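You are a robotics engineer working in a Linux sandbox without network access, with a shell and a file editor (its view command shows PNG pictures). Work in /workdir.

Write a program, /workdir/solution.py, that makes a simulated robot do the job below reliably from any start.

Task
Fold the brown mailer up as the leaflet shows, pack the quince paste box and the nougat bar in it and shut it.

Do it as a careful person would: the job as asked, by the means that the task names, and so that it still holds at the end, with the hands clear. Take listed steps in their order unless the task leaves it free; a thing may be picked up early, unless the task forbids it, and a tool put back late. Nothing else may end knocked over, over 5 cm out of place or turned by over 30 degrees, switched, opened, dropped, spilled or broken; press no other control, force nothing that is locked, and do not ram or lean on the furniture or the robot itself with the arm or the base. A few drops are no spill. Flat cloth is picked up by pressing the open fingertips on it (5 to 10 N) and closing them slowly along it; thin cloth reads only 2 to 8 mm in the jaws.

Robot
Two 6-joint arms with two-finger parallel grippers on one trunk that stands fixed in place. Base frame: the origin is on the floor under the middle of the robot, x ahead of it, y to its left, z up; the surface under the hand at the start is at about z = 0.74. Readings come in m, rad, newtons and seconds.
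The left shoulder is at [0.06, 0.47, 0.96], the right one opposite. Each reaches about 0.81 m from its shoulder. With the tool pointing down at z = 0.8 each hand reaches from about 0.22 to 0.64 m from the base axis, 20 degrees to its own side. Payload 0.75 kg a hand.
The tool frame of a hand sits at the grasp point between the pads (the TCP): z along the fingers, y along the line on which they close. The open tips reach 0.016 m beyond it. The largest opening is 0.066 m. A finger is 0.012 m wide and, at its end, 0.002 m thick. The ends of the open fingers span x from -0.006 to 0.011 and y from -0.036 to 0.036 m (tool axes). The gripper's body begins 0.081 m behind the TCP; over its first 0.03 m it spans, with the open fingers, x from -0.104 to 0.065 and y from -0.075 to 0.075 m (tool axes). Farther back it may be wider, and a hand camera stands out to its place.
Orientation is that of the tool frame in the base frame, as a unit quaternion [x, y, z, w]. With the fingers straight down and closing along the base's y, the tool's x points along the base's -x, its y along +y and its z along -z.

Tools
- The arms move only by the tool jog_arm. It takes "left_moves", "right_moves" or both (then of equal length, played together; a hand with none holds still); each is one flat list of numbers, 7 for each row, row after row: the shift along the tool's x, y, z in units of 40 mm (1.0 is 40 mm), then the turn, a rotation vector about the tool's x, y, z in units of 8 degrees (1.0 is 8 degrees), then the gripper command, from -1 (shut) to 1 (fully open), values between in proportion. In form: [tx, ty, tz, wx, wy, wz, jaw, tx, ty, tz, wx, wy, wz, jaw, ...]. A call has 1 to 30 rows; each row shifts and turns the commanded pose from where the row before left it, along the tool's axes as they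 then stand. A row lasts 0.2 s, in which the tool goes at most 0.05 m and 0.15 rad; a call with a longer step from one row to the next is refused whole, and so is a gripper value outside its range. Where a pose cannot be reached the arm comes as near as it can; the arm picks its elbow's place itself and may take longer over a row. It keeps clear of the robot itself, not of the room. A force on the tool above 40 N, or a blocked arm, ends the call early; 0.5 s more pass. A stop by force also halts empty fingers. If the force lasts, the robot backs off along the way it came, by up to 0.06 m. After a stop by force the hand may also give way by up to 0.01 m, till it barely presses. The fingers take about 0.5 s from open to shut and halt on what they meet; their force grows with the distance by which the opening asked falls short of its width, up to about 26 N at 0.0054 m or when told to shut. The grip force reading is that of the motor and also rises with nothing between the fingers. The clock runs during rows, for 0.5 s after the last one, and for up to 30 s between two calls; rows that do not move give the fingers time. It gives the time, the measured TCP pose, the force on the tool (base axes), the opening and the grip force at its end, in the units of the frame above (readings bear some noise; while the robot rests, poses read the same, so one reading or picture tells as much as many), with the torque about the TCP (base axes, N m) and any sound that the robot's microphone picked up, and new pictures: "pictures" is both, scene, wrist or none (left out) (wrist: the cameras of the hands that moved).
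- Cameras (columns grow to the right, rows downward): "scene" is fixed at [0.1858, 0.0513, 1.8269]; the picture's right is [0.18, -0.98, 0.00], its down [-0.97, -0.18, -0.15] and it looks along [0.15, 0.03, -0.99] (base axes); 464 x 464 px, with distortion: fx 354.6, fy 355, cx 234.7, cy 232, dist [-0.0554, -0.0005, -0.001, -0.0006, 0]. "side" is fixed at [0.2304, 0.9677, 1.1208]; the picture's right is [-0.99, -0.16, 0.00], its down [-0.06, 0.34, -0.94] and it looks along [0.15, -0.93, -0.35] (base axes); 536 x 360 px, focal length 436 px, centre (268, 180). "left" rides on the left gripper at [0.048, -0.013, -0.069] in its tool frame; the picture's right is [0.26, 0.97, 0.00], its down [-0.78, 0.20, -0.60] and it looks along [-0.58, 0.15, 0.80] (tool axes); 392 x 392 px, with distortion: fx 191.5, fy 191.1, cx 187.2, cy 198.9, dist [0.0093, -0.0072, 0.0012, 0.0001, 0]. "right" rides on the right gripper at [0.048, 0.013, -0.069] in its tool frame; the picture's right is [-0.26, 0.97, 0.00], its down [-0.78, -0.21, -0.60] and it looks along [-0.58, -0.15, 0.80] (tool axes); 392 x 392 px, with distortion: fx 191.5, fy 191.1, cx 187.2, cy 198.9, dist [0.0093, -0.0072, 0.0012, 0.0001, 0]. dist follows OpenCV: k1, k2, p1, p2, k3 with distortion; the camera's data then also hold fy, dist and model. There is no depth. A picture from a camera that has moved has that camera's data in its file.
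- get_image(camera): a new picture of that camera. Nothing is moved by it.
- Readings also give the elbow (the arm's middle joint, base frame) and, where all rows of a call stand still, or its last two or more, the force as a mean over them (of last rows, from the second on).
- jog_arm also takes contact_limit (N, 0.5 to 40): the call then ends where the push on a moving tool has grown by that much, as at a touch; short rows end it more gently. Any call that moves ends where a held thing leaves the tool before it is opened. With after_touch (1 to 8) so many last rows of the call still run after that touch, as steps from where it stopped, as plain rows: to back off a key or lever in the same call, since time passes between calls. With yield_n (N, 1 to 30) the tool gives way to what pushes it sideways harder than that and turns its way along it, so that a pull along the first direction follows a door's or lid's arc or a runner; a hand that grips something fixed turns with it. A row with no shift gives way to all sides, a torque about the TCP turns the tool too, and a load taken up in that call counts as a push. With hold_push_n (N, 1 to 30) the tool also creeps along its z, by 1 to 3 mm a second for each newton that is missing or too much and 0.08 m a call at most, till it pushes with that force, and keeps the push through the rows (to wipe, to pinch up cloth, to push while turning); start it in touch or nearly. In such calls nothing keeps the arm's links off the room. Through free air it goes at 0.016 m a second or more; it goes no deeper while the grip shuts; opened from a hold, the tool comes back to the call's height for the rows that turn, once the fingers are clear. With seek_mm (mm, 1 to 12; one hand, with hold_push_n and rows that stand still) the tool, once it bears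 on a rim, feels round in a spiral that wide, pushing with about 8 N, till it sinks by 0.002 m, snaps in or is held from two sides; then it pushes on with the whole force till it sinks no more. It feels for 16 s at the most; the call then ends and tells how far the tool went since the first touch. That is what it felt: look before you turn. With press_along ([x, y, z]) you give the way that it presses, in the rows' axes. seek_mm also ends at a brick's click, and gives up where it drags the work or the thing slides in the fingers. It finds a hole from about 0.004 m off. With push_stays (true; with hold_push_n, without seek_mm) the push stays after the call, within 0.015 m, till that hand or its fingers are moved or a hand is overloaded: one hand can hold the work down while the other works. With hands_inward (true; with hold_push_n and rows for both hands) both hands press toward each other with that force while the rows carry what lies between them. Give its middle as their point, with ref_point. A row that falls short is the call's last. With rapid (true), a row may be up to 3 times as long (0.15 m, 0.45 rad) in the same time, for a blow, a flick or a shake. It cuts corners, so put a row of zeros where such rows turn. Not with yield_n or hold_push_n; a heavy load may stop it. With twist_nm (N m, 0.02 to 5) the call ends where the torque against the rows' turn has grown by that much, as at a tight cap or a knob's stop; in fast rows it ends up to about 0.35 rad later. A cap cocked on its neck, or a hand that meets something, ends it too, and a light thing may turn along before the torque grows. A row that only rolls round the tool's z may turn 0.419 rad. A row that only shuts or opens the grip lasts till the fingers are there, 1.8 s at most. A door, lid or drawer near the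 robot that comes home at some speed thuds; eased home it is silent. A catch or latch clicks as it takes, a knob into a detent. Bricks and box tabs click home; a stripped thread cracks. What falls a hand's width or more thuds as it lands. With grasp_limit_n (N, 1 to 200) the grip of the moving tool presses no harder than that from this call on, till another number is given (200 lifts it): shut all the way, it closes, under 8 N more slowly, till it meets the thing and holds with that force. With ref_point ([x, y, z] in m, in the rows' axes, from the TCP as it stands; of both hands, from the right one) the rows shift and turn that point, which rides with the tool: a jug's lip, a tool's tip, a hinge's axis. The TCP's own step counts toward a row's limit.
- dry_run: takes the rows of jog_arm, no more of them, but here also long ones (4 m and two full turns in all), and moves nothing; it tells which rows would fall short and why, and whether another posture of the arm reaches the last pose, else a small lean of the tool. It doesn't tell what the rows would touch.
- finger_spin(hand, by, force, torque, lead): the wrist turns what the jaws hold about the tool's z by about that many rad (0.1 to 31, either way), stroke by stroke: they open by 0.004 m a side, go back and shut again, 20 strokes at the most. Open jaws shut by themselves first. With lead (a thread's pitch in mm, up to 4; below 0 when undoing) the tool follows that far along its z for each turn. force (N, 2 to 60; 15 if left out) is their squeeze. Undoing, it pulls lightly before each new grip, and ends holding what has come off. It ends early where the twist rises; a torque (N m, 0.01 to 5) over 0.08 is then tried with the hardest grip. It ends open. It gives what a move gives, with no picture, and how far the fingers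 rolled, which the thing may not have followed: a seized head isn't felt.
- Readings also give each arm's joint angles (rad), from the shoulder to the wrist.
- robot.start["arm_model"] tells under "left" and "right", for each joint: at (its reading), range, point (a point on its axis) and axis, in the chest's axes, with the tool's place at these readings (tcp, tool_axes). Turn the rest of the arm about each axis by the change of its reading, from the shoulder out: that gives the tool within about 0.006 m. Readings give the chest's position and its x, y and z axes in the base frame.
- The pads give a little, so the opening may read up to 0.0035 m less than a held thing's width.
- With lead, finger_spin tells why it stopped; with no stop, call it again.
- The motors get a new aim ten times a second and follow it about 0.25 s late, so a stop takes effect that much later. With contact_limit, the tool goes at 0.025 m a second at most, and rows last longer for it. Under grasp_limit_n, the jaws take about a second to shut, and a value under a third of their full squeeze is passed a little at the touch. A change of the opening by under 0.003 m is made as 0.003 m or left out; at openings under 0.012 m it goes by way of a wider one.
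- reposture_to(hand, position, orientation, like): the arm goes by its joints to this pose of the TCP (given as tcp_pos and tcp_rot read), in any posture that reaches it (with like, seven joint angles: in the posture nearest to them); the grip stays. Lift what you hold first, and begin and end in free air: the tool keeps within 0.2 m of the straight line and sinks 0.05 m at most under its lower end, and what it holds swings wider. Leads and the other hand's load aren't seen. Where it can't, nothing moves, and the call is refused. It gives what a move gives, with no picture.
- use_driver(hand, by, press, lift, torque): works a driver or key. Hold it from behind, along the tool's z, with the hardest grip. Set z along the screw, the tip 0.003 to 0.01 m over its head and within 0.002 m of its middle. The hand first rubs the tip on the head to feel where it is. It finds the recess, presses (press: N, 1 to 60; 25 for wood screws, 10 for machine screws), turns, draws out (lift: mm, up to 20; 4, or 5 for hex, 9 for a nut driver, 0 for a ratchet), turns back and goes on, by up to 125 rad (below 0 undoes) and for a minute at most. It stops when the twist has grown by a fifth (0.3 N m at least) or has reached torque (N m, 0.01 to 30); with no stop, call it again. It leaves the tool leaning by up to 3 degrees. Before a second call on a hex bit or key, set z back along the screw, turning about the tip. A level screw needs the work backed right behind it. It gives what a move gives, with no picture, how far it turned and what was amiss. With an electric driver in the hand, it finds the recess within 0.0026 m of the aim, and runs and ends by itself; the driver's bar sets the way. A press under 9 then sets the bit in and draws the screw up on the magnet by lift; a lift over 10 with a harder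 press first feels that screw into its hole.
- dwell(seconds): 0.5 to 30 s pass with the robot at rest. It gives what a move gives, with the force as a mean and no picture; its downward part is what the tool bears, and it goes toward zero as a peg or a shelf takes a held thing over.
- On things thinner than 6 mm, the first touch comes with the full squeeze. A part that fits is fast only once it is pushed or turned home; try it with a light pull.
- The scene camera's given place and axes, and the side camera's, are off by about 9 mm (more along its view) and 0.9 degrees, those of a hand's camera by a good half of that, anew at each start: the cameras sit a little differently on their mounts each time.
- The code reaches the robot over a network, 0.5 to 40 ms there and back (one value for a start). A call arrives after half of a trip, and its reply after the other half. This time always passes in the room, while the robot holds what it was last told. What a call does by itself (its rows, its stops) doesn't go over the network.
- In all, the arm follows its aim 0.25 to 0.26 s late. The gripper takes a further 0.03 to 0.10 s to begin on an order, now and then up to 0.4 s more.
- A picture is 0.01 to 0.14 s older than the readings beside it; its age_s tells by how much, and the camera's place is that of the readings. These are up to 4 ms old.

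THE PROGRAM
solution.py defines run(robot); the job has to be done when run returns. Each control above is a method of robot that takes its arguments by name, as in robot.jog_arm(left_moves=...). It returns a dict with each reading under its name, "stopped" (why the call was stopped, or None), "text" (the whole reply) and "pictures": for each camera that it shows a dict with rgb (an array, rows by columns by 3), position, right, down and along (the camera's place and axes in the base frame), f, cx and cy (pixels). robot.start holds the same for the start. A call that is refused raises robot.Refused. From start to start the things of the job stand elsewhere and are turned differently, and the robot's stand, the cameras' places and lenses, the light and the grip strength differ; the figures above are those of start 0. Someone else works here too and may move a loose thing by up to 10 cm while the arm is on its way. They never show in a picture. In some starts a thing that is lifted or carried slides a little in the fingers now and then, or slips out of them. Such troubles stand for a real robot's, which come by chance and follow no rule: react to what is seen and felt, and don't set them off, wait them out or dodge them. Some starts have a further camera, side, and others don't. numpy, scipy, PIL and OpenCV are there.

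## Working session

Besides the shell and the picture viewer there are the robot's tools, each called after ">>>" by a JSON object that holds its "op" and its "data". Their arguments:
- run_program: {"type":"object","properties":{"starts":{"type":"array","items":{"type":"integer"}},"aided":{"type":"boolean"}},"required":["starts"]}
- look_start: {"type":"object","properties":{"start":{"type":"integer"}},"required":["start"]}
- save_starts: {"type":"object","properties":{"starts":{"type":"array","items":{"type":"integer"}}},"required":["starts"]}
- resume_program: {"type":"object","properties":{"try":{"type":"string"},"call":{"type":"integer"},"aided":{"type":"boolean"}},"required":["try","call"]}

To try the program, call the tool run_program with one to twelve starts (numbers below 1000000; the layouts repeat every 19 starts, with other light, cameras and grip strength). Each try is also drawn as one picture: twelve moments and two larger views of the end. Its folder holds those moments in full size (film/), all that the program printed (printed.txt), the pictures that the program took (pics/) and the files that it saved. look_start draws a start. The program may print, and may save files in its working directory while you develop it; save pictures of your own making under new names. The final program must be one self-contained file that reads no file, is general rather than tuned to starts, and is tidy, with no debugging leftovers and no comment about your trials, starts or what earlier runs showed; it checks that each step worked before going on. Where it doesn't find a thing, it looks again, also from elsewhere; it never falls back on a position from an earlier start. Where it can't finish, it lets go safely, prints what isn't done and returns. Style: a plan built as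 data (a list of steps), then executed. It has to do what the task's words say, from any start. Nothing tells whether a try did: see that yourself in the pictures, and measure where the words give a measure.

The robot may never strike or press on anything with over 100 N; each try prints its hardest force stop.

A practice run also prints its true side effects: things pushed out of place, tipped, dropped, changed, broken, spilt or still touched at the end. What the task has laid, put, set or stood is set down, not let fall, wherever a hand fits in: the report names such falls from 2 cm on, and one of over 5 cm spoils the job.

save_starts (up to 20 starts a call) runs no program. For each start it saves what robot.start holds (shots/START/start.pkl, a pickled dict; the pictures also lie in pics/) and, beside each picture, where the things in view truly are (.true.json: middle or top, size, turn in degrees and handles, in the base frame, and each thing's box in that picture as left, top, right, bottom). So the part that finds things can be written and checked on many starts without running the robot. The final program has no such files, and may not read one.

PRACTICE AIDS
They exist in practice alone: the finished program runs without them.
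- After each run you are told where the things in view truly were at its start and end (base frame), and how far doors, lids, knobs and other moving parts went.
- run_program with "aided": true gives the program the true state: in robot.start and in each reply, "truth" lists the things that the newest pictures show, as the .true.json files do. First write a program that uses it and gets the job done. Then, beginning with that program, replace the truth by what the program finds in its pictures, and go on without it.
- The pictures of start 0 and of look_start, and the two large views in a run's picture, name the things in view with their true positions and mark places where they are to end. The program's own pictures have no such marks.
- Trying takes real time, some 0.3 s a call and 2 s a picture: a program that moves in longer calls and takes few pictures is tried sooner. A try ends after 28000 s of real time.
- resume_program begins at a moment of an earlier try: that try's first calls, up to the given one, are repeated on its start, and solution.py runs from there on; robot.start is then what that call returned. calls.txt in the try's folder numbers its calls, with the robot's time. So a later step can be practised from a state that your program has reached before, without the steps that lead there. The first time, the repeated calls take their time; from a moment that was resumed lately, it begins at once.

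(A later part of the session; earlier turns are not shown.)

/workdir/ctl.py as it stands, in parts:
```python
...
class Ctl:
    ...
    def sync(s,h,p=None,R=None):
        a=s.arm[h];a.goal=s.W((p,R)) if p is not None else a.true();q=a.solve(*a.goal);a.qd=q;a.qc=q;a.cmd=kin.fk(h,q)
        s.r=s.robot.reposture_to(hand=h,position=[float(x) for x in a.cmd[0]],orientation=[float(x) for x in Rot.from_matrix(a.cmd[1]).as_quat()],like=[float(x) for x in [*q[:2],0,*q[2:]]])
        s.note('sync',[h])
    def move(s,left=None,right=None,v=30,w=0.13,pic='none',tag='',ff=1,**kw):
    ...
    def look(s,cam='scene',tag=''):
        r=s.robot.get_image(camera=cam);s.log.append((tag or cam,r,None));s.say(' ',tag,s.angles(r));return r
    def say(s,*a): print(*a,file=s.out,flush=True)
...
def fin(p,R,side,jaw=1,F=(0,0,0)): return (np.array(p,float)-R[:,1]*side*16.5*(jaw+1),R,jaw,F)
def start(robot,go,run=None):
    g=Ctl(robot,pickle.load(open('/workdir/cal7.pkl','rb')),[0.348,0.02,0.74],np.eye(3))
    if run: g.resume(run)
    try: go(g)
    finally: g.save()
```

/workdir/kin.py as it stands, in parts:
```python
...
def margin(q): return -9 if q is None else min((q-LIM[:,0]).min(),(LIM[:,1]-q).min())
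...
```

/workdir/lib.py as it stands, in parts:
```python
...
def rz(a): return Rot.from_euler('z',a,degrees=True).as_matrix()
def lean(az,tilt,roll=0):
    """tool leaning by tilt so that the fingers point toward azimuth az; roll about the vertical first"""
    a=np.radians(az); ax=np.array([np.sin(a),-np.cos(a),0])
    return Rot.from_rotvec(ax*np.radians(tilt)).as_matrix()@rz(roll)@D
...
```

View /workdir/v/a.png

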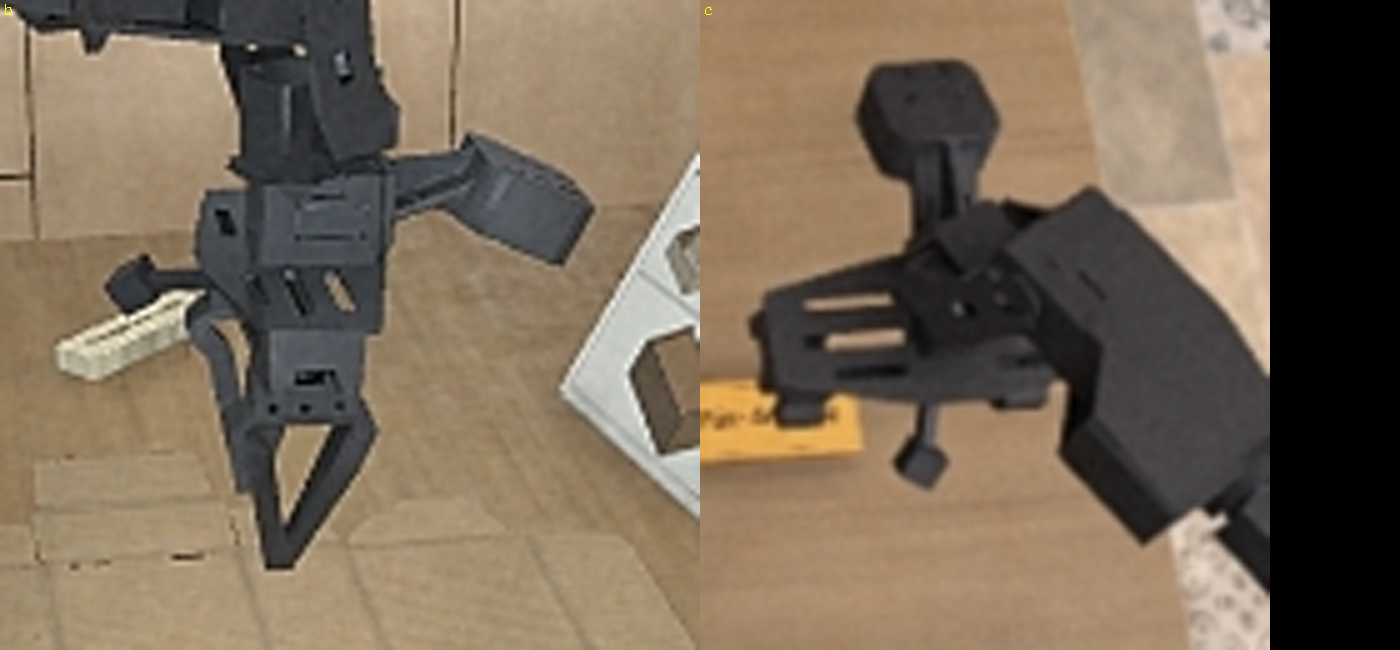

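```bash
cd /workdir; cat > geo.py <<'E'
import numpy as np, cv2, kin
from scipy.spatial.transform import Rotation as Rot
from scipy.spatial import ConvexHull
from lib import rx,ry,rz,lean,D
MID=1.5
def rect(x0,x1,y0,y1): return [(x0,y0),(x1,y0),(x1,y1),(x0,y1)]
EAR=[(59,90),(116,90),(114.5,115),(101,140.3),(63,140.3),(59,136)]
# name: parent, hinge point, axis, outline
P={'floor':(None,None,None,rect(-56.5,56.5,-93.1,93.1)),
 'front':('floor',(-56.5,0),(0,1),rect(-117.8,-56.5,-90,90)),
 'back':('floor',(56.5,0),(0,-1),rect(56.5,119.8,-90,90)),
 'lid':('back',(119.8,0),(0,-1),rect(119.8,229,-82,82)),
 'tuck':('lid',(229,0),(0,-1),[(229,-76),(268,-76),(277,-72),(282,-66),(284,-59),(284,59),(282,66),(277,72),(268,76),(229,76)])}
for s,n in((1,'L'),(-1,'R')):
    m=lambda o,a=1:[(x*a,y*s) for x,y in o][::int(a*s)]
    P['fear'+n]=('front',(0,90*s),(s,0),m(EAR,-1));P['bear'+n]=('back',(0,90*s),(s,0),m(EAR))
    P['wing'+n]=('lid',(0,82*s),(s,0),m([(122,82),(221,82),(203,134.4),(167,134.4),(152.2,124.7),(137.3,112.7),(128.5,102.6),(123.4,92)]))
    P['outer'+n]=('floor',(0,93.1*s),(s,0),m(rect(-57.3,57.3,93.1,156.1)))
    P['top'+n]=('outer'+n,(0,156.1*s),(s,0),m(rect(-54,54,156.1,163)))
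    P['inner'+n]=('top'+n,(0,163*s),(s,0),m([(-53.4,163),(53.4,163),(50.6,221.6),(-50.6,221.6)]))
def frame(name,A):
    """(origin, rotation) taking flat coordinates of a panel to the mailer frame"""
    par,h,ax,_=P[name]
    if par is None: return np.zeros(3),np.eye(3)
    o,R=frame(par,A);Q=Rot.from_rotvec(np.array([*ax,0.])*np.radians(A.get(name,0))).as_matrix();h=np.array([*h,MID])
    return o+R@(h-Q@h),R@Q
def on(name,A,p,R=None):
    o,Q=frame(name,A);p=o+Q@np.array(p,float)
    return p if R is None else (p,Q@R)
def slab(name,A):
    o,R=frame(name,A);return np.array([(x,y,z) for z in(0,3) for x,y in P[name][3]])@R.T+o
def cub(x0,x1,y0,y1,z0,z1): return np.array([(x,y,z) for x in(x0,x1) for y in(y0,y1) for z in(z0,z1)],float)
def hand(w,sg):
    H={}
    for s in(1,-1):
        H['f+' if s>0 else 'f-']=np.array([(x-3.5,s*(w/2+y),-z) for z,xs,t in((0,(-2,9),2),(62,(-36,26),25),(88,(-30,26),28)) for x in xs for y in(0,t)],float)
    H['rail']=cub(-30,24,-76,76,-118,-88);H['cam']=cub(20,62,-13*sg-14,-13*sg+14,-105,-78);H['dummy']=cub(-114,-50,-31,31,-160,-103);H['body']=cub(-50,30,-38,38,-250,-118)
    return H
def dist(A,B):
    """signed distance of two convex point sets (approx. for overlap)"""
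    M=(A[:,None]-B[None]).reshape(-1,3);lo=np.maximum(M.min(0),-M.max(0)).max()
    if lo>40: return lo
    return ConvexHull(M,qhull_options='QJ').equations[:,3].max()
MY=np.diag([1.,-1,1])
def mirror(wp,sg):
    if sg>0: return wp
    return (np.array(wp[0],float)*[1,-1,1],MY@wp[1]@MY,*wp[2:3],*[np.array(f,float)*[1,-1,1] for f in wp[3:]])
def solid(wp,sg):
    w=33*((wp[2] if len(wp)>2 and wp[2] is not None else -1)+1);return {k:v@wp[1].T+wp[0] for k,v in hand(w,sg).items()}
def joints(h,wp,c,M=np.eye(3)):
    R=M@wp[1];return kin.ik(h,np.array([*c[:2],.74])+M@np.array(wp[0],float)/1000-R@[.0035,0,.016],R)
def check(A,left=None,right=None,c=(.37,0),lim=8):
    W={k:slab(k,A) for k in P};W['deck']=cub(-400,180-c[0]*1000,-700,700,33,94);W['table']=cub(-160,600,-700,700,-30,0)
    out=[];Hs={}
    for h,wp,sg in(('left',left,1),('right',right,-1)):
        if wp is None: continue
        Hs[h]=solid(wp,sg);q=joints(h,wp,c)
        out.append(f"{h[0].upper()}:"+('UNREACH' if q is None else f"m{np.degrees(kin.margin(q)):.0f} q3={np.degrees(q[2]):.0f} q456={np.round(np.degrees(q[3:])).astype(int).tolist()}"))
        for k,v in Hs[h].items():
            for n,b in W.items():
                d=dist(v,b)
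                if d<lim: out.append(f"{k}/{n}={d:.0f}")
    if len(Hs)==2:
        d=min((dist(a,b),k,n) for k,a in Hs['left'].items() for n,b in Hs['right'].items());out.append(f"hands {d[1]}/{d[2]}={d[0]:.0f}")
    return ' '.join(out)
def draw(A,left=None,right=None,c=(.37,0),views=((180,25),(90,0),(180,89)),s=0.9,size=400):
    S=[(slab(k,A),(110,160,200)) for k in P]
    for wp,sg,col in((left,1,(200,120,100)),(right,-1,(110,190,110))):
        if wp is not None: S+=[(v,col) for v in solid(wp,sg).values()]
    ims=[]
    for az,el in views:
        a,e=np.radians([az,el]);f=np.array([np.cos(a)*np.cos(e),np.sin(a)*np.cos(e),np.sin(e)]);r=np.array([-np.sin(a),np.cos(a),0]);u=np.cross(f,r)
        im=np.full((size,size,3),255,np.uint8);Z=np.full((size,size),-1e9);yy,xx=np.mgrid[:size,:size];ID=np.zeros((size,size),int);k=0
        for V,col in S:
            V=V-[40,0,80];Q=np.c_[V@r*s+size/2,size/2-V@u*s,V@f];hl=ConvexHull(Q,qhull_options='QJ');k+=1
            for t,eq in zip(hl.simplices,hl.equations):
                if eq[2]<1e-3: continue
                m=cv2.fillConvexPoly(np.zeros((size,size),np.uint8),np.round(Q[t,:2]).astype(np.int32),1)>0
                z=np.clip(-(eq[0]*xx+eq[1]*yy+eq[3])/eq[2],Q[t,2].min(),Q[t,2].max());m&=z>Z;Z[m]=z[m];im[m]=np.array(col)*(0.65+0.35*(eq[2]*.8-eq[1]*.5+eq[0]*.2));ID[m]=k
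        im[(ID!=np.roll(ID,1,0))|(ID!=np.roll(ID,1,1))]=0;ims.append(im)
    return np.hstack(ims)
E
cat > t1.py <<'E'
from geo import *
# pinch on the left wing: hand in the wing's plane, pointing at the hinge, swung by sw toward +x
def wing(A,sw=0,jaw=-1,p=(185,110,1.5)):
    R=rz(sw)@np.array([[-1,0,0],[0,0,-1],[0,-1,0.]]).T*1
    R=rz(sw)@np.array([[-1,0,0],[0,0,1],[0,-1,0]],float).T@np.diag([1,1,1])
    if np.linalg.det(R)<0: R[:,1]*=-1
    return (*on('wingL',A,p,R),jaw)
H=(np.array([0,-35,3.]),lean(50,25,0),-1)
ims=[]
for c in((.348,.02),(.348,-.03),(.298,-.08),(.348,.12)):
  print(c)
  for b,l,w in((0,0,50),(30,-25,45),(60,-40,35),(90,-55,25),(118,-73,15)):
    A=dict(back=b,lid=l,wingL=w);L=wing(A,15);print(b,check(A,L,H,c))
    if c[1]==.02 and b in(0,60,118): ims.append(draw(A,L,H))
cv2.imwrite('v/a.png',np.vstack(ims))
E
python t1.py
```

```text
(0.348, 0.02)
0 L:m25 q3=88 q456=[67, 28, -23] f+/wingL=-2 f-/wingL=-2 R:m30 q3=95 q456=[-11, 20, 68] f+/floor=-1 f+/table=2 f-/floor=-2 f-/table=1 hands cam/rail=108
30 L:m31 q3=97 q456=[85, 28, -43] f+/wingL=-2 f-/wingL=-2 R:m30 q3=95 q456=[-11, 20, 68] f+/floor=-1 f+/table=2 f-/floor=-2 f-/table=1 hands rail/rail=101
60 L:m36 q3=112 q456=[126, 39, -91] f+/wingL=-2 f-/wingL=-2 R:m30 q3=95 q456=[-11, 20, 68] f+/floor=-1 f+/table=2 f-/floor=-2 f-/table=1 hands f-/rail=93
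90 L:m35 q3=123 q456=[139, 62, -116] f+/wingL=-2 f-/wingL=-2 R:m30 q3=95 q456=[-11, 20, 68] f+/floor=-1 f+/table=2 f-/floor=-2 f-/table=1 hands f-/rail=96
118 L:m28 q3=125 q456=[137, 81, -128] f+/wingL=-2 f-/wingL=-2 R:m30 q3=95 q456=[-11, 20, 68] f+/floor=-1 f+/back=7 f+/lid=7 f+/table=2 f-/floor=-2 f-/back=4 f-/lid=4 f-/wingR=5 f-/table=1 dummy/lid=7 dummy/wingR=1 hands f-/rail=98
(0.348, -0.03)
0 L:m21 q3=80 q456=[60, 27, -12] f+/wingL=-2 f-/wingL=-2 R:m35 q3=106 q456=[-9, 14, 63] f+/floor=-1 f+/table=2 f-/floor=-2 f-/table=1 hands cam/rail=108
30 L:m28 q3=89 q456=[81, 24, -33] f+/wingL=-2 f-/wingL=-2 R:m35 q3=106 q456=[-9, 14, 63] f+/floor=-1 f+/table=2 f-/floor=-2 f-/table=1 hands rail/rail=101
60 L:m34 q3=106 q456=[131, 34, -91] f+/wingL=-2 f-/wingL=-2 R:m35 q3=106 q456=[-9, 14, 63] f+/floor=-1 f+/table=2 f-/floor=-2 f-/table=1 hands f-/rail=93
90 L:m29 q3=117 q456=[146, 57, -116] f+/wingL=-2 f-/wingL=-2 R:m35 q3=106 q456=[-9, 14, 63] f+/floor=-1 f+/table=2 f-/floor=-2 f-/table=1 hands f-/rail=96
118 L:m26 q3=119 q456=[144, 76, -127] f+/wingL=-2 f-/wingL=-2 R:m35 q3=106 q456=[-9, 14, 63] f+/floor=-1 f+/back=7 f+/lid=7 f+/table=2 f-/floor=-2 f-/back=4 f-/lid=4 f-/wingR=5 f-/table=1 dummy/lid=7 dummy/wingR=1 hands f-/rail=98
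(0.298, -0.08)
0 L:m23 q3=84 q456=[62, 20, -8] f+/wingL=-2 f-/wingL=-2 R:m43 q3=123 q456=[-32, 6, 89] f+/floor=-1 f+/table=2 f-/floor=-2 f-/table=1 hands cam/rail=108
30 L:m29 q3=93 q456=[89, 18, -36] f+/wingL=-2 f-/wingL=-2 R:m43 q3=123 q456=[-32, 6, 89] f+/floor=-1 f+/table=2 f-/floor=-2 f-/table=1 hands rail/rail=101
60 L:m28 q3=108 q456=[147, 31, -101] f+/wingL=-2 f-/wingL=-2 R:m43 q3=123 q456=[-32, 6, 89] f+/floor=-1 f+/table=2 f-/floor=-2 f-/table=1 hands f-/rail=93
90 L:m16 q3=118 q456=[159, 55, -122] f+/wingL=-2 f-/wingL=-2 R:m43 q3=123 q456=[-32, 6, 89] f+/floor=-1 f+/table=2 f-/floor=-2 f-/table=1 hands f-/rail=96
118 L:m19 q3=121 q456=[156, 76, -131] f+/wingL=-2 f-/wingL=-2 R:m43 q3=123 q456=[-32, 6, 89] f+/floor=-1 f+/back=7 f+/lid=7 f+/table=2 f-/floor=-2 f-/back=4 f-/lid=4 f-/wingR=5 f-/table=1 dummy/lid=7 dummy/wingR=1 hands f-/rail=98
(0.348, 0.12)
0 L:m30 q3=99 q456=[72, 34, -39] f+/wingL=-2 f-/wingL=-2 R:m16 q3=66 q456=[-10, 36, 71] f+/floor=-1 f+/table=2 f-/floor=-2 f-/table=1 hands cam/rail=108
30 L:m35 q3=106 q456=[85, 36, -54] f+/wingL=-2 f-/wingL=-2 R:m16 q3=66 q456=[-10, 36, 71] f+/floor=-1 f+/table=2 f-/floor=-2 f-/table=1 hands rail/rail=101
60 L:m40 q3=120 q456=[114, 48, -91] f+/wingL=-2 f-/wingL=-2 R:m16 q3=66 q456=[-10, 36, 71] f+/floor=-1 f+/table=2 f-/floor=-2 f-/table=1 hands f-/rail=93
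90 L:m37 q3=130 q456=[123, 69, -116] f+/wingL=-2 f-/wingL=-2 R:m16 q3=66 q456=[-10, 36, 71] f+/floor=-1 f+/table=2 f-/floor=-2 f-/table=1 hands f-/rail=96
118 L:m29 q3=131 q456=[119, 87, -130] f+/wingL=-2 f-/wingL=-2 R:m16 q3=66 q456=[-10, 36, 71] f+/floor=-1 f+/back=7 f+/lid=7 f+/table=2 f-/floor=-2 f-/back=4 f-/lid=4 f-/wingR=5 f-/table=1 dummy/lid=7 dummy/wingR=1 hands f-/rail=98
```

View /workdir/v/a.png

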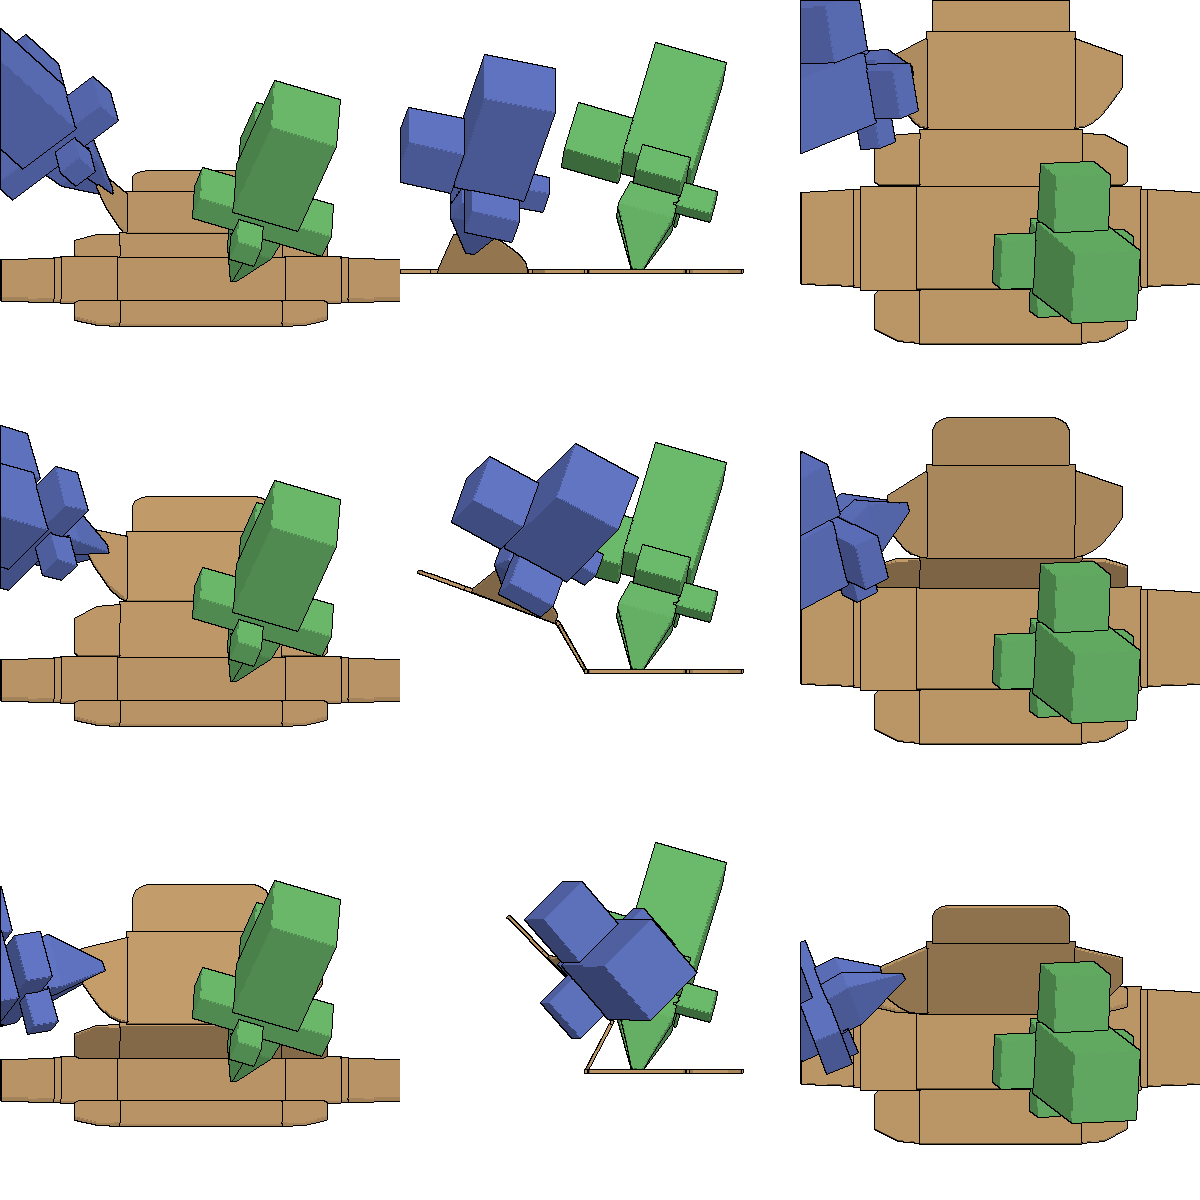

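```bash
cd /workdir
cat > mv.py <<'E'
from ctl import *
from geo import on,frame,mirror,check,draw
def toolR(z,y):
    z=np.array(z,float);z/=np.linalg.norm(z);y=np.array(y,float);y-=z*(y@z);y/=np.linalg.norm(y);return np.c_[np.cross(y,z),y,z]
def locate(g):
    r=g.robot.get_image(camera='scene')
    t=[t for t in r['truth'] if t['name']=='brown mailer'][0]
    g.c=np.array(t['centre'][:2]+[.74]);g.M=rz(t['yaw']+90);g.say('located',g.c,t['yaw']+90)
def hold(g,h,p,R,jaw,N=18):
    p=np.array(p,float)
    g.move(**{h:[(p+[0,0,80],R,jaw),(p+[0,0,12],R,jaw)]})
    g.move(**{h:[(p+[0,0,2],R,jaw),(p+[0,0,2],R,jaw,[0,0,-N/2]),(p+[0,0,2],R,jaw,[0,0,-N])]},v=5,tag='hold')
E
cat > solution.py <<'E'
import sys; sys.path.insert(0,'/workdir')
from mv import *
def run(robot): start(robot,go)
def go(g):
    H=lean(0,12,0)
    g.sync('right',[0,-150,150],H);g.sync('left',[150,200,150],D)
    hold(g,'right',[5,-40,0],H,1,20)
    x=178;e=134.4
    A=lean(-90,5,0);f=lambda p,F=(0,0,0):fin(p,A,1,1,F)
    u=np.array([-.45,-.9,0])
    g.move(left=[f([x,e+10,70]),f([x,e+10,12])])
    g.move(left=[f([x,e+7,4]),f([x,e+7,-1],(0,0,-2))],v=5,tag='down')
    g.move(left=[f([x,e,-1],(0,0,-2)),f([x,e-1,-1],u*4+[0,0,-2]),f([x,e-1,-1],u*8+[0,0,-1])],v=4,tag='in')
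    for z in(10,20,30,40,50,60):
        g.move(left=[f([x-z*z/500,e-1-z*z/400,z],u*7+[0,0,1])],v=5,tag='lift')
    g.look('side')
    g.move(left=[f([x,e+20,50]),f([x,e+20,90])],v=15,tag='off')
    g.look('side')
E
```

```text
(no output)
```

>>> {"op": "run_program", "data": {"starts": [7], "aided": true}}

```text
start 7: the program ran to its end; ended at 20 s after 16 calls; force stops 0; side effects: gift box is still touched; picture: runs/011_start7/film.png
truly, at the start (base frame, m): brown mailer middle [0.348, 0.02, 0.741], turned -90.0 degrees; quince paste box middle [0.379, -0.353, 0.749], turned -91.0 degrees; brown mailer inside top [0.352, 0.02, 0.743], turned -90.0 degrees; nougat bar middle [0.384, 0.422, 0.749], turned 41.0 degrees; brown mailer left inner wall middle [0.348, 0.214, 0.741], turned to 0.0 degrees (shut 90.0, open 0.0); brown mailer left wall top middle [0.348, 0.18, 0.741], turned to 0.0 degrees (shut 90.0, open 0.0); brown mailer left back ear middle [0.435, 0.135, 0.741], turned to 0.0 degrees (shut 90.0, open 0.0); brown mailer left outer wall middle [0.348, 0.145, 0.741], turned to -0.0 degrees (shut 90.0, open 0.0); brown mailer left lid wing middle [0.523, 0.125, 0.741], turned to 0.0 degrees (shut 90.0, open 0.0); brown mailer left front ear middle [0.261, 0.135, 0.741], turned to -0.0 degrees (shut 90.0, open 0.0); brown mailer back wall middle [0.436, 0.02, 0.741], turned to -0.0 degrees (shut 90.0, open 0.0); brown mailer right front ear middle [0.261, -0.095, 0.741], turned to -0.0 degrees (shut 90.0, open 0.0); brown mailer right outer wall middle [0.348, -0.105, 0.741], turned to -0.0 degrees (shut 90.0, open 0.0); brown mailer lid middle [0.522, 0.02, 0.741], turned to -0.0 degrees (shut 90.0, open 0.0); brown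 mailer right wall top middle [0.348, -0.14, 0.741], turned to 0.0 degrees (shut 90.0, open 0.0); brown mailer front wall middle [0.26, 0.02, 0.741], turned to 0.0 degrees (shut 90.0, open 0.0)
truly, at the end (base frame, m): brown mailer middle [0.349, 0.019, 0.741], turned -91.0 degrees; quince paste box middle [0.379, -0.353, 0.749], turned -91.0 degrees; brown mailer inside top [0.353, 0.019, 0.743], turned -91.0 degrees; nougat bar middle [0.384, 0.422, 0.749], turned 41.0 degrees; brown mailer right outer wall middle [0.347, -0.106, 0.741], turned to 0.0 degrees (shut 90.0, open 0.0); brown mailer back wall middle [0.437, 0.018, 0.741], turned to 0.0 degrees (shut 90.0, open 0.0); brown mailer front wall middle [0.261, 0.02, 0.742], turned to 0.0 degrees (shut 90.0, open 0.0); brown mailer left lid wing middle [0.525, 0.122, 0.742], turned to 0.2 degrees (shut 90.0, open 0.0); brown mailer right back ear middle [0.434, -0.097, 0.741], turned to 0.0 degrees (shut 90.0, open 0.0); brown mailer right front ear middle [0.261, -0.095, 0.742], turned to 0.0 degrees (shut 90.0, open 0.0); brown mailer right wall top middle [0.347, -0.141, 0.742], turned to -0.0 degrees (shut 90.0, open 0.0); brown mailer left back ear middle [0.437, 0.133, 0.742], turned to -0.0 degrees (shut 90.0, open 0.0); brown mailer right inner wall middle [0.346, -0.175, 0.742], turned to -0.0 degrees (shut 90.0, open 0.0); brown mailer lid middle [0.523, 0.016, 0.742], turned to 0.1 degrees (shut 90.0, open 0.0); brown mailer left outer wall middle [0.351, 0.144, 0.742], turned to 0.0 degrees (shut 90.0, open 0.0); brown mailer left front ear middle [0.264, 0.135, 0.742], turned to -0.0 degrees (shut 90.0, open 0.0)
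truly, parts that move: brown mailer left inner wall turns from 90 (shut) to 0 (open) degrees: 0 at the start, 0 to 0 on the way, 0 at the end; brown mailer left wall top turns from 90 (shut) to 0 (open) degrees: 0 at the start, 0 to 0 on the way, 0 at the end; brown mailer left back ear turns from 90 (shut) to 0 (open) degrees: 0 at the start, 0 to 0 on the way, -0 at the end; brown mailer left outer wall turns from 90 (shut) to 0 (open) degrees: -0 at the start, -0 to -0 on the way, 0 at the end; brown mailer left lid wing turns from 90 (shut) to 0 (open) degrees: 0 at the start, 0 to 12.1 on the way, 0.2 at the end; brown mailer left front ear turns from 90 (shut) to 0 (open) degrees: -0 at the start, -0 to -0 on the way, -0 at the end; brown mailer back wall turns from 90 (shut) to 0 (open) degrees: -0 at the start, -0 to 2.6 on the way, 0 at the end; brown mailer right front ear turns from 90 (shut) to 0 (open) degrees: -0 at the start, -0 to -0 on the way, 0 at the end
```

```bash
cd /workdir; cat $(ls -d runs/* | tail -n 1)/out.txt
```

```text
2 sync R[-3, -152, 133] e[-2.8, -2.0, -17.4] F[3, 6, -1] | M0 
3 sync L[144, 202, 144] e[-5.7, 2.1, -6.3] F[-6, 4, -1] | M0 
5  R[5, -40, 11] e[-0.2, -0.2, -0.8] F[2, 2, 2] | M0 
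6 hold R[5, -41, 1] e[-0.5, -0.8, -1.4] F[6, 10, 24] | M0 
8  L[177, 112, 14] e[-1.4, 0.2, -1.1] F[2, -1, 2] | M0 
10 down L[178, 107, 0] e[-0.4, -1.3, -1.6] F[-9, 6, 5] | M0 
11 in L[176, 100, 0] e[-1.9, -0.2, -1.9] F[-8, 14, 4] | M0 
12 lift L[175, 100, 7] e[-2.8, -0.7, -6.3] F[2, 5, -4] | M0 LLW=6
13 lift L[175, 97, 19] e[-2.5, -2.1, -4.0] F[6, 1, -4] | M[1, -1, 0] y-1 t0 BW=3 L=1 LLW=12
14 lift L[168, 85, 31] e[-8.3, -13.1, -1.6] F[5, -2, -2] | M[1, -1, 0] y-1 t0 
15 lift L[165, 85, 40] e[-9.5, -11.7, -3.4] F[-1, 1, -3] | M[1, -1, 0] y-1 t0 
17 lift L[164, 82, 50] e[-9.4, -11.9, -3.0] F[0, 0, -3] | M[1, -1, 0] y-1 t0 
18 lift L[161, 80, 59] e[-9.4, -11.8, -4.0] F[0, 1, -3] | M[1, -1, 0] y-1 t0 
   M[1, -1, 0] y-1 t0 
20 off L[176, 122, 88] e[-2.1, 1.0, -4.6] F[0, 1, -4] | M[1, -1, 0] y-1 t0 
   M[1, -1, 0] y-1 t0 
```

```bash
cd /workdir; cat > solution.py <<'E'
import sys; sys.path.insert(0,'/workdir')
from mv import *
def run(robot): start(robot,go)
def go(g):
    H=lean(0,12,0)
    g.sync('right',[0,-150,150],H);g.sync('left',[150,200,150],D)
    for h,o,sg,tests in(('left','right',1,((178,82,52.4,5,8,12,40),(82,90,50.3,0,8,12,40),(-82,90,50.3,10,8,12,40),(0,93,128.6,5,8,12,35))),('right','left',-1,((178,82,52.4,5,14,12,40),(82,90,50.3,-5,8,12,40),(-82,90,50.3,5,8,25,40),(0,93,128.6,0,14,20,35)))):
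        mv=lambda wps,**k:g.move(**{h:[mirror(w,sg) for w in wps]},**k)
        locate(g)
        hold(g,o,[5,-45*sg,0],H,1,20)
        for x,y0,r,t,N,v,top in tests:
            A=lean(-90,t,0);f=lambda p,F=(0,0,0):fin(p,A,1,1,F);e=y0+r
            rad=lambda a:np.array([0,np.cos(np.radians(a)),np.sin(np.radians(a))])
            g.say('test',h,x,t,N,v)
            mv([f([x,e+10,70]),f([x,e+10,12])])
            mv([f([x,e+7,4]),f([x,e+7,-1],(0,0,-2)),f([x,e,-1],(0,0,-2)),f([x,e-1,-1],(0,-N/2,-2)),f([x,e-1,-1],(0,-N,-2))],v=4,tag='in')
            n=int(np.ceil(np.radians(top)*r/v))
            mv([f([x,y0,0]+rad(a)*(r-1),-rad(a)*N+[0,0,1]) for a in np.linspace(0,top,n+1)[1:]],v=50,tag='lift')
            mv([f([x,y0,0]+rad(top)*(r+15)),f([x,e+20,max(90,r)])],v=15,tag='off')
        mv([([0,200,150],H,1)])
        g.move(**{o:[([5,-45*sg,60],H,1),([0,-200*sg,150],H,1)]})
E
```

```text
(no output)
```

>>> {"op": "run_program", "data": {"starts": [7], "aided": true}}

```text
start 7: the program ran to its end; ended at 76 s after 44 calls; force stops 0; side effects: none; picture: runs/012_start7/film.png
truly, at the start (base frame, m): brown mailer middle [0.348, 0.02, 0.741], turned -90.0 degrees; quince paste box middle [0.379, -0.353, 0.749], turned -91.0 degrees; brown mailer inside top [0.352, 0.02, 0.743], turned -90.0 degrees; nougat bar middle [0.384, 0.422, 0.749], turned 41.0 degrees; brown mailer left inner wall middle [0.348, 0.214, 0.741], turned to 0.0 degrees (shut 90.0, open 0.0); brown mailer left wall top middle [0.348, 0.18, 0.741], turned to 0.0 degrees (shut 90.0, open 0.0); brown mailer left back ear middle [0.435, 0.135, 0.741], turned to 0.0 degrees (shut 90.0, open 0.0); brown mailer left outer wall middle [0.348, 0.145, 0.741], turned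 to -0.0 degrees (shut 90.0, open 0.0); brown mailer left lid wing middle [0.523, 0.125, 0.741], turned to 0.0 degrees (shut 90.0, open 0.0); brown mailer left front ear middle [0.261, 0.135, 0.741], turned to -0.0 degrees (shut 90.0, open 0.0); brown mailer back wall middle [0.436, 0.02, 0.741], turned to -0.0 degrees (shut 90.0, open 0.0); brown mailer right front ear middle [0.261, -0.095, 0.741], turned to -0.0 degrees (shut 90.0, open 0.0); brown mailer right outer wall middle [0.348, -0.105, 0.741], turned to -0.0 degrees (shut 90.0, open 0.0); brown mailer lid middle [0.522, 0.02, 0.741], turned to -0.0 degrees (shut 90.0, open 0.0); brown mailer right wall top middle [0.348, -0.14, 0.741], turned to 0.0 degrees (shut 90.0, open 0.0); brown mailer front wall middle [0.26, 0.02, 0.741], turned to 0.0 degrees (shut 90.0, open 0.0)
truly, at the end (base frame, m): brown mailer middle [0.344, 0.02, 0.741], turned -90.0 degrees; quince paste box middle [0.379, -0.353, 0.749], turned -91.0 degrees; brown mailer inside top [0.348, 0.02, 0.743], turned -90.0 degrees; nougat bar middle [0.384, 0.422, 0.749], turned 41.0 degrees; brown mailer right inner wall middle [0.345, -0.174, 0.743], turned to 1.0 degrees (shut 90.0, open 0.0); brown mailer left inner wall middle [0.343, 0.214, 0.742], turned to -0.3 degrees (shut 90.0, open 0.0); brown mailer left wall top middle [0.344, 0.18, 0.742], turned to -0.3 degrees (shut 90.0, open 0.0); brown mailer right wall top middle [0.345, -0.14, 0.742], turned to 0.9 degrees (shut 90.0, open 0.0); brown mailer left outer wall middle [0.344, 0.145, 0.742], turned to 0.3 degrees (shut 90.0, open 0.0); brown mailer right outer wall middle [0.345, -0.105, 0.742], turned to 0.0 degrees (shut 90.0, open 0.0); brown mailer left back ear middle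 [0.43, 0.135, 0.742], turned to 0.7 degrees (shut 90.0, open 0.0); brown mailer right front ear middle [0.258, -0.094, 0.748], turned to 14.8 degrees (shut 90.0, open 0.0); brown mailer left front ear middle [0.257, 0.135, 0.742], turned to 0.1 degrees (shut 90.0, open 0.0); brown mailer right back ear middle [0.431, -0.095, 0.742], turned to 0.0 degrees (shut 90.0, open 0.0); brown mailer left lid wing middle [0.519, 0.126, 0.744], turned to 6.7 degrees (shut 90.0, open 0.0); brown mailer right lid wing middle [0.519, -0.085, 0.742], turned to 0.1 degrees (shut 90.0, open 0.0)
truly, parts that move: brown mailer left inner wall turns from 90 (shut) to 0 (open) degrees: 0 at the start, -0.4 to 0 on the way, -0.3 at the end; brown mailer left wall top turns from 90 (shut) to 0 (open) degrees: 0 at the start, -0.4 to 0 on the way, -0.3 at the end; brown mailer left back ear turns from 90 (shut) to 0 (open) degrees: 0 at the start, 0 to 0.8 on the way, 0.7 at the end; brown mailer left outer wall turns from 90 (shut) to 0 (open) degrees: -0 at the start, -0 to 0.4 on the way, 0.3 at the end; brown mailer left lid wing turns from 90 (shut) to 0 (open) degrees: 0 at the start, -0.1 to 6.7 on the way, 6.7 at the end; brown mailer left front ear turns from 90 (shut) to 0 (open) degrees: -0 at the start, -0 to 0.1 on the way, 0.1 at the end; brown mailer back wall turns from 90 (shut) to 0 (open) degrees: -0 at the start, -0 to 0.2 on the way, 0 at the end; brown mailer right front ear turns from 90 (shut) to 0 (open) degrees: -0 at the start, -0 to 37.8 on the way, 14.8 at the end
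```

```bash
cd /workdir; grep -v '^[0-9]*  ' $(ls -d runs/* | tail -n 1)/out.txt
```

```text
2 sync R[-3, -152, 132] e[-3.0, -1.6, -17.8] F[3, 6, -1] | M0 
3 sync L[144, 202, 144] e[-5.8, 2.4, -6.4] F[-6, 4, -1] | M0 
located [0.348 0.02  0.74 ] 0.0
6 hold R[4, -46, 1] e[-0.6, -1.5, -1.4] F[4, 8, 25] | M0 
test left 178 5 8 12
11 in L[177, 101, 0] e[-0.5, 0.1, -1.7] F[-8, 12, 2] | M0 
12 lift L[173, 84, 29] e[-4.9, -4.3, -7.0] F[-10, 7, 0] | M[1, -1, 0] y-1 t0 LLW=7
14 off L[177, 122, 87] e[-1.1, 0.7, -6.1] F[11, -7, -2] | M[1, -1, 0] y-1 t0 LLW=7
test left 82 0 8 12
18 in L[84, 105, 0] e[1.8, -1.0, 0.7] F[-3, 11, 4] | M[1, -1, 0] y-1 t0 LBE=1 LLW=7
19 lift L[77, 89, 26] e[-5.4, -5.4, -5.9] F[-1, 1, -3] | M[1, -1, 0] y-1 t0 LBE=1 LLW=7
21 off L[82, 127, 88] e[-0.2, -0.0, -1.9] F[5, -5, -2] | M[1, -1, 0] y-1 t0 LBE=1 LLW=7
test left -82 10 8 12
25 in L[-82, 107, 4] e[-0.0, -0.1, -1.2] F[-4, 12, 3] | M[1, -1, 0] y-1 t0 LBE=1
26 lift L[-82, 90, 40] e[0.1, -5.0, 2.3] F[0, 1, -4] | M[1, -1, 0] y-1 t0 
28 off L[-81, 127, 98] e[0.6, -1.1, 2.3] F[4, -5, -2] | M[1, -1, 0] y-1 t0 
test left 0 5 8 12
32 in L[1, 187, 1] e[0.6, -0.7, -0.4] F[-4, 11, 2] | M[1, -1, 0] y-1 t0 LBE=1
34 lift L[-1, 159, 78] e[-1.0, -5.3, 1.6] F[0, 0, -4] | M[1, -1, 0] y-1 t0 LBE=1
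36 off L[1, 208, 134] e[0.6, -0.9, 3.0] F[5, -3, -1] | M[1, -1, 0] y-1 t0 
located [0.346 0.016 0.74 ] -1.0
43 hold L[4, 46, 0] e[-1.1, 0.9, -1.9] F[3, -6, 26] | M[0, 0, 0] y-1 t0 LBE=1 LLW=7
test right 178 5 14 12
48 in R[178, -98, 1] e[0.0, 2.7, -0.5] F[-6, -16, 1] | M0 LBE=1
49 lift R[163, -76, 25] e[-15.2, 12.8, -11.2] F[-11, -8, 1] | M[1, 0, 0] y0 t0 LBE=1
51 off R[176, -123, 85] e[-1.9, -1.1, -7.7] F[11, 8, -1] | M[1, 0, 0] y0 t0 LBE=1 LLW=7
test right 82 -5 8 12
56 in R[83, -100, 3] e[1.3, 6.3, 6.5] F[-4, -9, 5] | M[1, 1, 0] y0 t0 LBE=1
57 lift R[75, -90, 22] e[-6.7, 4.8, -6.6] F[-4, -5, -1] | M[1, 1, 0] y0 t0 LBE=1
58 off R[81, -129, 83] e[-1.3, -1.3, -4.0] F[6, 6, -2] | M[1, 1, 0] y0 t0 LBE=1
test right -82 5 8 25
63 in R[-82, -108, 0] e[-0.3, -1.8, -1.8] F[-3, -15, 3] | M[0, 1, 0] y0 t0 LBE=1
64 lift R[-83, -98, 32] e[-0.7, -2.7, -2.2] F[-4, -10, 0] | M[0, 1, 0] y0 t0 LBE=1 RFE=38
66 off R[-81, -128, 93] e[0.7, -0.2, 0.5] F[2, 5, -3] | M[0, 1, 0] y0 t0 LBE=1 RFE=15
test right 0 0 14 20
70 in R[3, -187, 1] e[2.6, 0.5, 1.9] F[-6, -21, 6] | M[0, 2, 0] y0 t0 LBE=1 RFE=15
71 lift R[-4, -155, 73] e[-3.6, 9.8, -0.3] F[-1, -1, -3] | M[0, 2, 0] y0 t0 LBE=1 RFE=15 RIW=1 RWT=1
73 off R[1, -208, 129] e[0.8, 0.1, 0.7] F[4, 4, -1] | M[0, 2, 0] y0 t0 LBE=1 LLW=7 RIW=1 RWT=1
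```

```bash
cd /workdir; sed -i 's/abs(t\[.now.\])>0.5: o.append(\(.*\)f"={t\[.now.\]:.0f}")/abs(t["now"])>0.45: o.append(\1f"={t[chr(110)+chr(111)+chr(119)]:.{1 if abs(t[chr(110)+chr(111)+chr(119)])<10 else 0}f}")/' ctl.py; grep -n "0.45" ctl.py
cat > solution.py <<'E'
import sys; sys.path.insert(0,'/workdir')
from mv import *
def run(robot): start(robot,go)
def go(g):
    H=lean(0,12,0)
    g.sync('right',[0,-150,150],H);g.sync('left',[150,200,150],D)
    for h,o,sg,tests in(('left','right',1,((178,82,52.4,15,8,20),(82,90,50.3,15,8,10),(-82,90,50.3,15,8,20),(0,93,128.6,15,8,20))),('right','left',-1,((178,82,52.4,8,8,20),(82,90,50.3,25,8,20),(-82,90,50.3,8,8,20),(0,93,128.6,25,8,20)))):
        mv=lambda wps,**k:g.move(**{h:[mirror(w,sg) for w in wps]},**k)
        locate(g)
        hold(g,o,[5,-45*sg,0],H,1,20)
        for x,y0,r,t,N,dn in tests:
            A=lean(-90,t,0);f=lambda p,F=(0,0,0):fin(p,A,1,1,F);e=y0+r;top=35;v=6
            rad=lambda a:np.array([0,np.cos(np.radians(a)),np.sin(np.radians(a))])
            g.say('test',h,x,t,N,dn)
            mv([f([x,e+10,70]),f([x,e+10,12])])
            mv([f([x,e+7,4]),f([x,e+7,-1],(0,0,-2)),f([x,e,-1],(0,0,-2)),f([x,e-1,-1],(0,-N/2,-2)),f([x,e-1,-1],(0,-N,-2))],v=4,tag='in',pic='wrist')
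            mv([f([x,e-1,-1],(0,-N-2,-dn/2)),f([x,e-1,-1],(0,-N-4,-dn))],tag='press')
            mv([f([x,e-1,-1],(0,-N-4,-dn))]*8,tag='wait')
            mv([f([x,e-1,-1],(0,-N-2,-dn/2)),f([x,e-1,-1],(0,-N,-2))],tag='ease')
            n=int(np.ceil(np.radians(top)*r/v))
            mv([f([x,y0,0]+rad(a)*(r-1),-rad(a)*N+[0,0,1]) for a in np.linspace(0,top,n+1)[1:]],v=50,tag='lift')
            mv([f([x,y0,0]+rad(top)*(r+15)),f([x,e+20,max(90,r)])],v=15,tag='off')
        mv([([0,200,150],H,1)])
        g.move(**{o:[([5,-45*sg,60],H,1),([0,-200*sg,150],H,1)]})
E
```

```text
85:            elif 'now' in t and abs(t["now"])>0.45: o.append(''.join(w[0] for w in n.split()[2:]).upper()+f"={t[chr(110)+chr(111)+chr(119)]:.{1 if abs(t[chr(110)+chr(111)+chr(119)])<10 else 0}f}")
```

>>> {"op": "run_program", "data": {"starts": [7], "aided": true}}

```text
start 7: the program ran to its end; ended at 116 s after 68 calls; force stops 0; side effects: none; picture: runs/013_start7/film.png
truly, at the start (base frame, m): brown mailer middle [0.348, 0.02, 0.741], turned -90.0 degrees; quince paste box middle [0.379, -0.353, 0.749], turned -91.0 degrees; brown mailer inside top [0.352, 0.02, 0.743], turned -90.0 degrees; nougat bar middle [0.384, 0.422, 0.749], turned 41.0 degrees; brown mailer left inner wall middle [0.348, 0.214, 0.741], turned to 0.0 degrees (shut 90.0, open 0.0); brown mailer left wall top middle [0.348, 0.18, 0.741], turned to 0.0 degrees (shut 90.0, open 0.0); brown mailer left back ear middle [0.435, 0.135, 0.741], turned to 0.0 degrees (shut 90.0, open 0.0); brown mailer left outer wall middle [0.348, 0.145, 0.741], turned to -0.0 degrees (shut 90.0, open 0.0); brown mailer left lid wing middle [0.523, 0.125, 0.741], turned to 0.0 degrees (shut 90.0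, open 0.0); brown mailer left front ear middle [0.261, 0.135, 0.741], turned to -0.0 degrees (shut 90.0, open 0.0); brown mailer back wall middle [0.436, 0.02, 0.741], turned to -0.0 degrees (shut 90.0, open 0.0); brown mailer right front ear middle [0.261, -0.095, 0.741], turned to -0.0 degrees (shut 90.0, open 0.0); brown mailer right outer wall middle [0.348, -0.105, 0.741], turned to -0.0 degrees (shut 90.0, open 0.0); brown mailer lid middle [0.522, 0.02, 0.741], turned to -0.0 degrees (shut 90.0, open 0.0); brown mailer right wall top middle [0.348, -0.14, 0.741], turned to 0.0 degrees (shut 90.0, open 0.0); brown mailer front wall middle [0.26, 0.02, 0.741], turned to 0.0 degrees (shut 90.0, open 0.0)
truly, at the end (base frame, m): brown mailer middle [0.345, 0.021, 0.742], turned -89.0 degrees; quince paste box middle [0.379, -0.353, 0.749], turned -91.0 degrees; brown mailer inside top [0.349, 0.021, 0.743], turned -89.0 degrees; nougat bar middle [0.384, 0.422, 0.749], turned 41.0 degrees; brown mailer right inner wall middle [0.348, -0.173, 0.742], turned to -0.5 degrees (shut 90.0, open 0.0); brown mailer left inner wall middle [0.342, 0.215, 0.742], turned to -0.2 degrees (shut 90.0, open 0.0); brown mailer right wall top middle [0.347, -0.139, 0.742], turned to -0.6 degrees (shut 90.0, open 0.0); brown mailer left wall top middle [0.343, 0.181, 0.742], turned to -0.2 degrees (shut 90.0, open 0.0); brown mailer left outer wall middle [0.343, 0.146, 0.742], turned to 0.2 degrees (shut 90.0, open 0.0); brown mailer right outer wall middle [0.347, -0.104, 0.742], turned to 0.6 degrees (shut 90.0, open 0.0); brown mailer left back ear middle [0.43, 0.137, 0.745], turned to 9.2 degrees (shut 90.0, open 0.0); brown mailer left front ear middle [0.257, 0.134,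 0.747], turned to 13.1 degrees (shut 90.0, open 0.0); brown mailer right front ear middle [0.26, -0.095, 0.747], turned to 12.0 degrees (shut 90.0, open 0.0); brown mailer right back ear middle [0.433, -0.093, 0.743], turned to 2.6 degrees (shut 90.0, open 0.0); brown mailer left lid wing middle [0.518, 0.129, 0.743], turned to 2.7 degrees (shut 90.0, open 0.0); brown mailer right lid wing middle [0.521, -0.082, 0.743], turned to 3.7 degrees (shut 90.0, open 0.0)
truly, parts that move: brown mailer left inner wall turns from 90 (shut) to 0 (open) degrees: 0 at the start, -0.3 to 0 on the way, -0.2 at the end; brown mailer left wall top turns from 90 (shut) to 0 (open) degrees: 0 at the start, -0.3 to 0 on the way, -0.2 at the end; brown mailer left back ear turns from 90 (shut) to 0 (open) degrees: 0 at the start, 0 to 30.6 on the way, 9.2 at the end; brown mailer left outer wall turns from 90 (shut) to 0 (open) degrees: -0 at the start, -0 to 0.5 on the way, 0.2 at the end; brown mailer left lid wing turns from 90 (shut) to 0 (open) degrees: 0 at the start, 0 to 18.6 on the way, 2.7 at the end; brown mailer left front ear turns from 90 (shut) to 0 (open) degrees: -0 at the start, -0 to 37.5 on the way, 13.1 at the end; brown mailer back wall turns from 90 (shut) to 0 (open) degrees: -0 at the start, -0 to 1.9 on the way, 0 at the end; brown mailer right front ear turns from 90 (shut) to 0 (open) degrees: -0 at the start, -0 to 34.7 on the way, 12 at the end
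```

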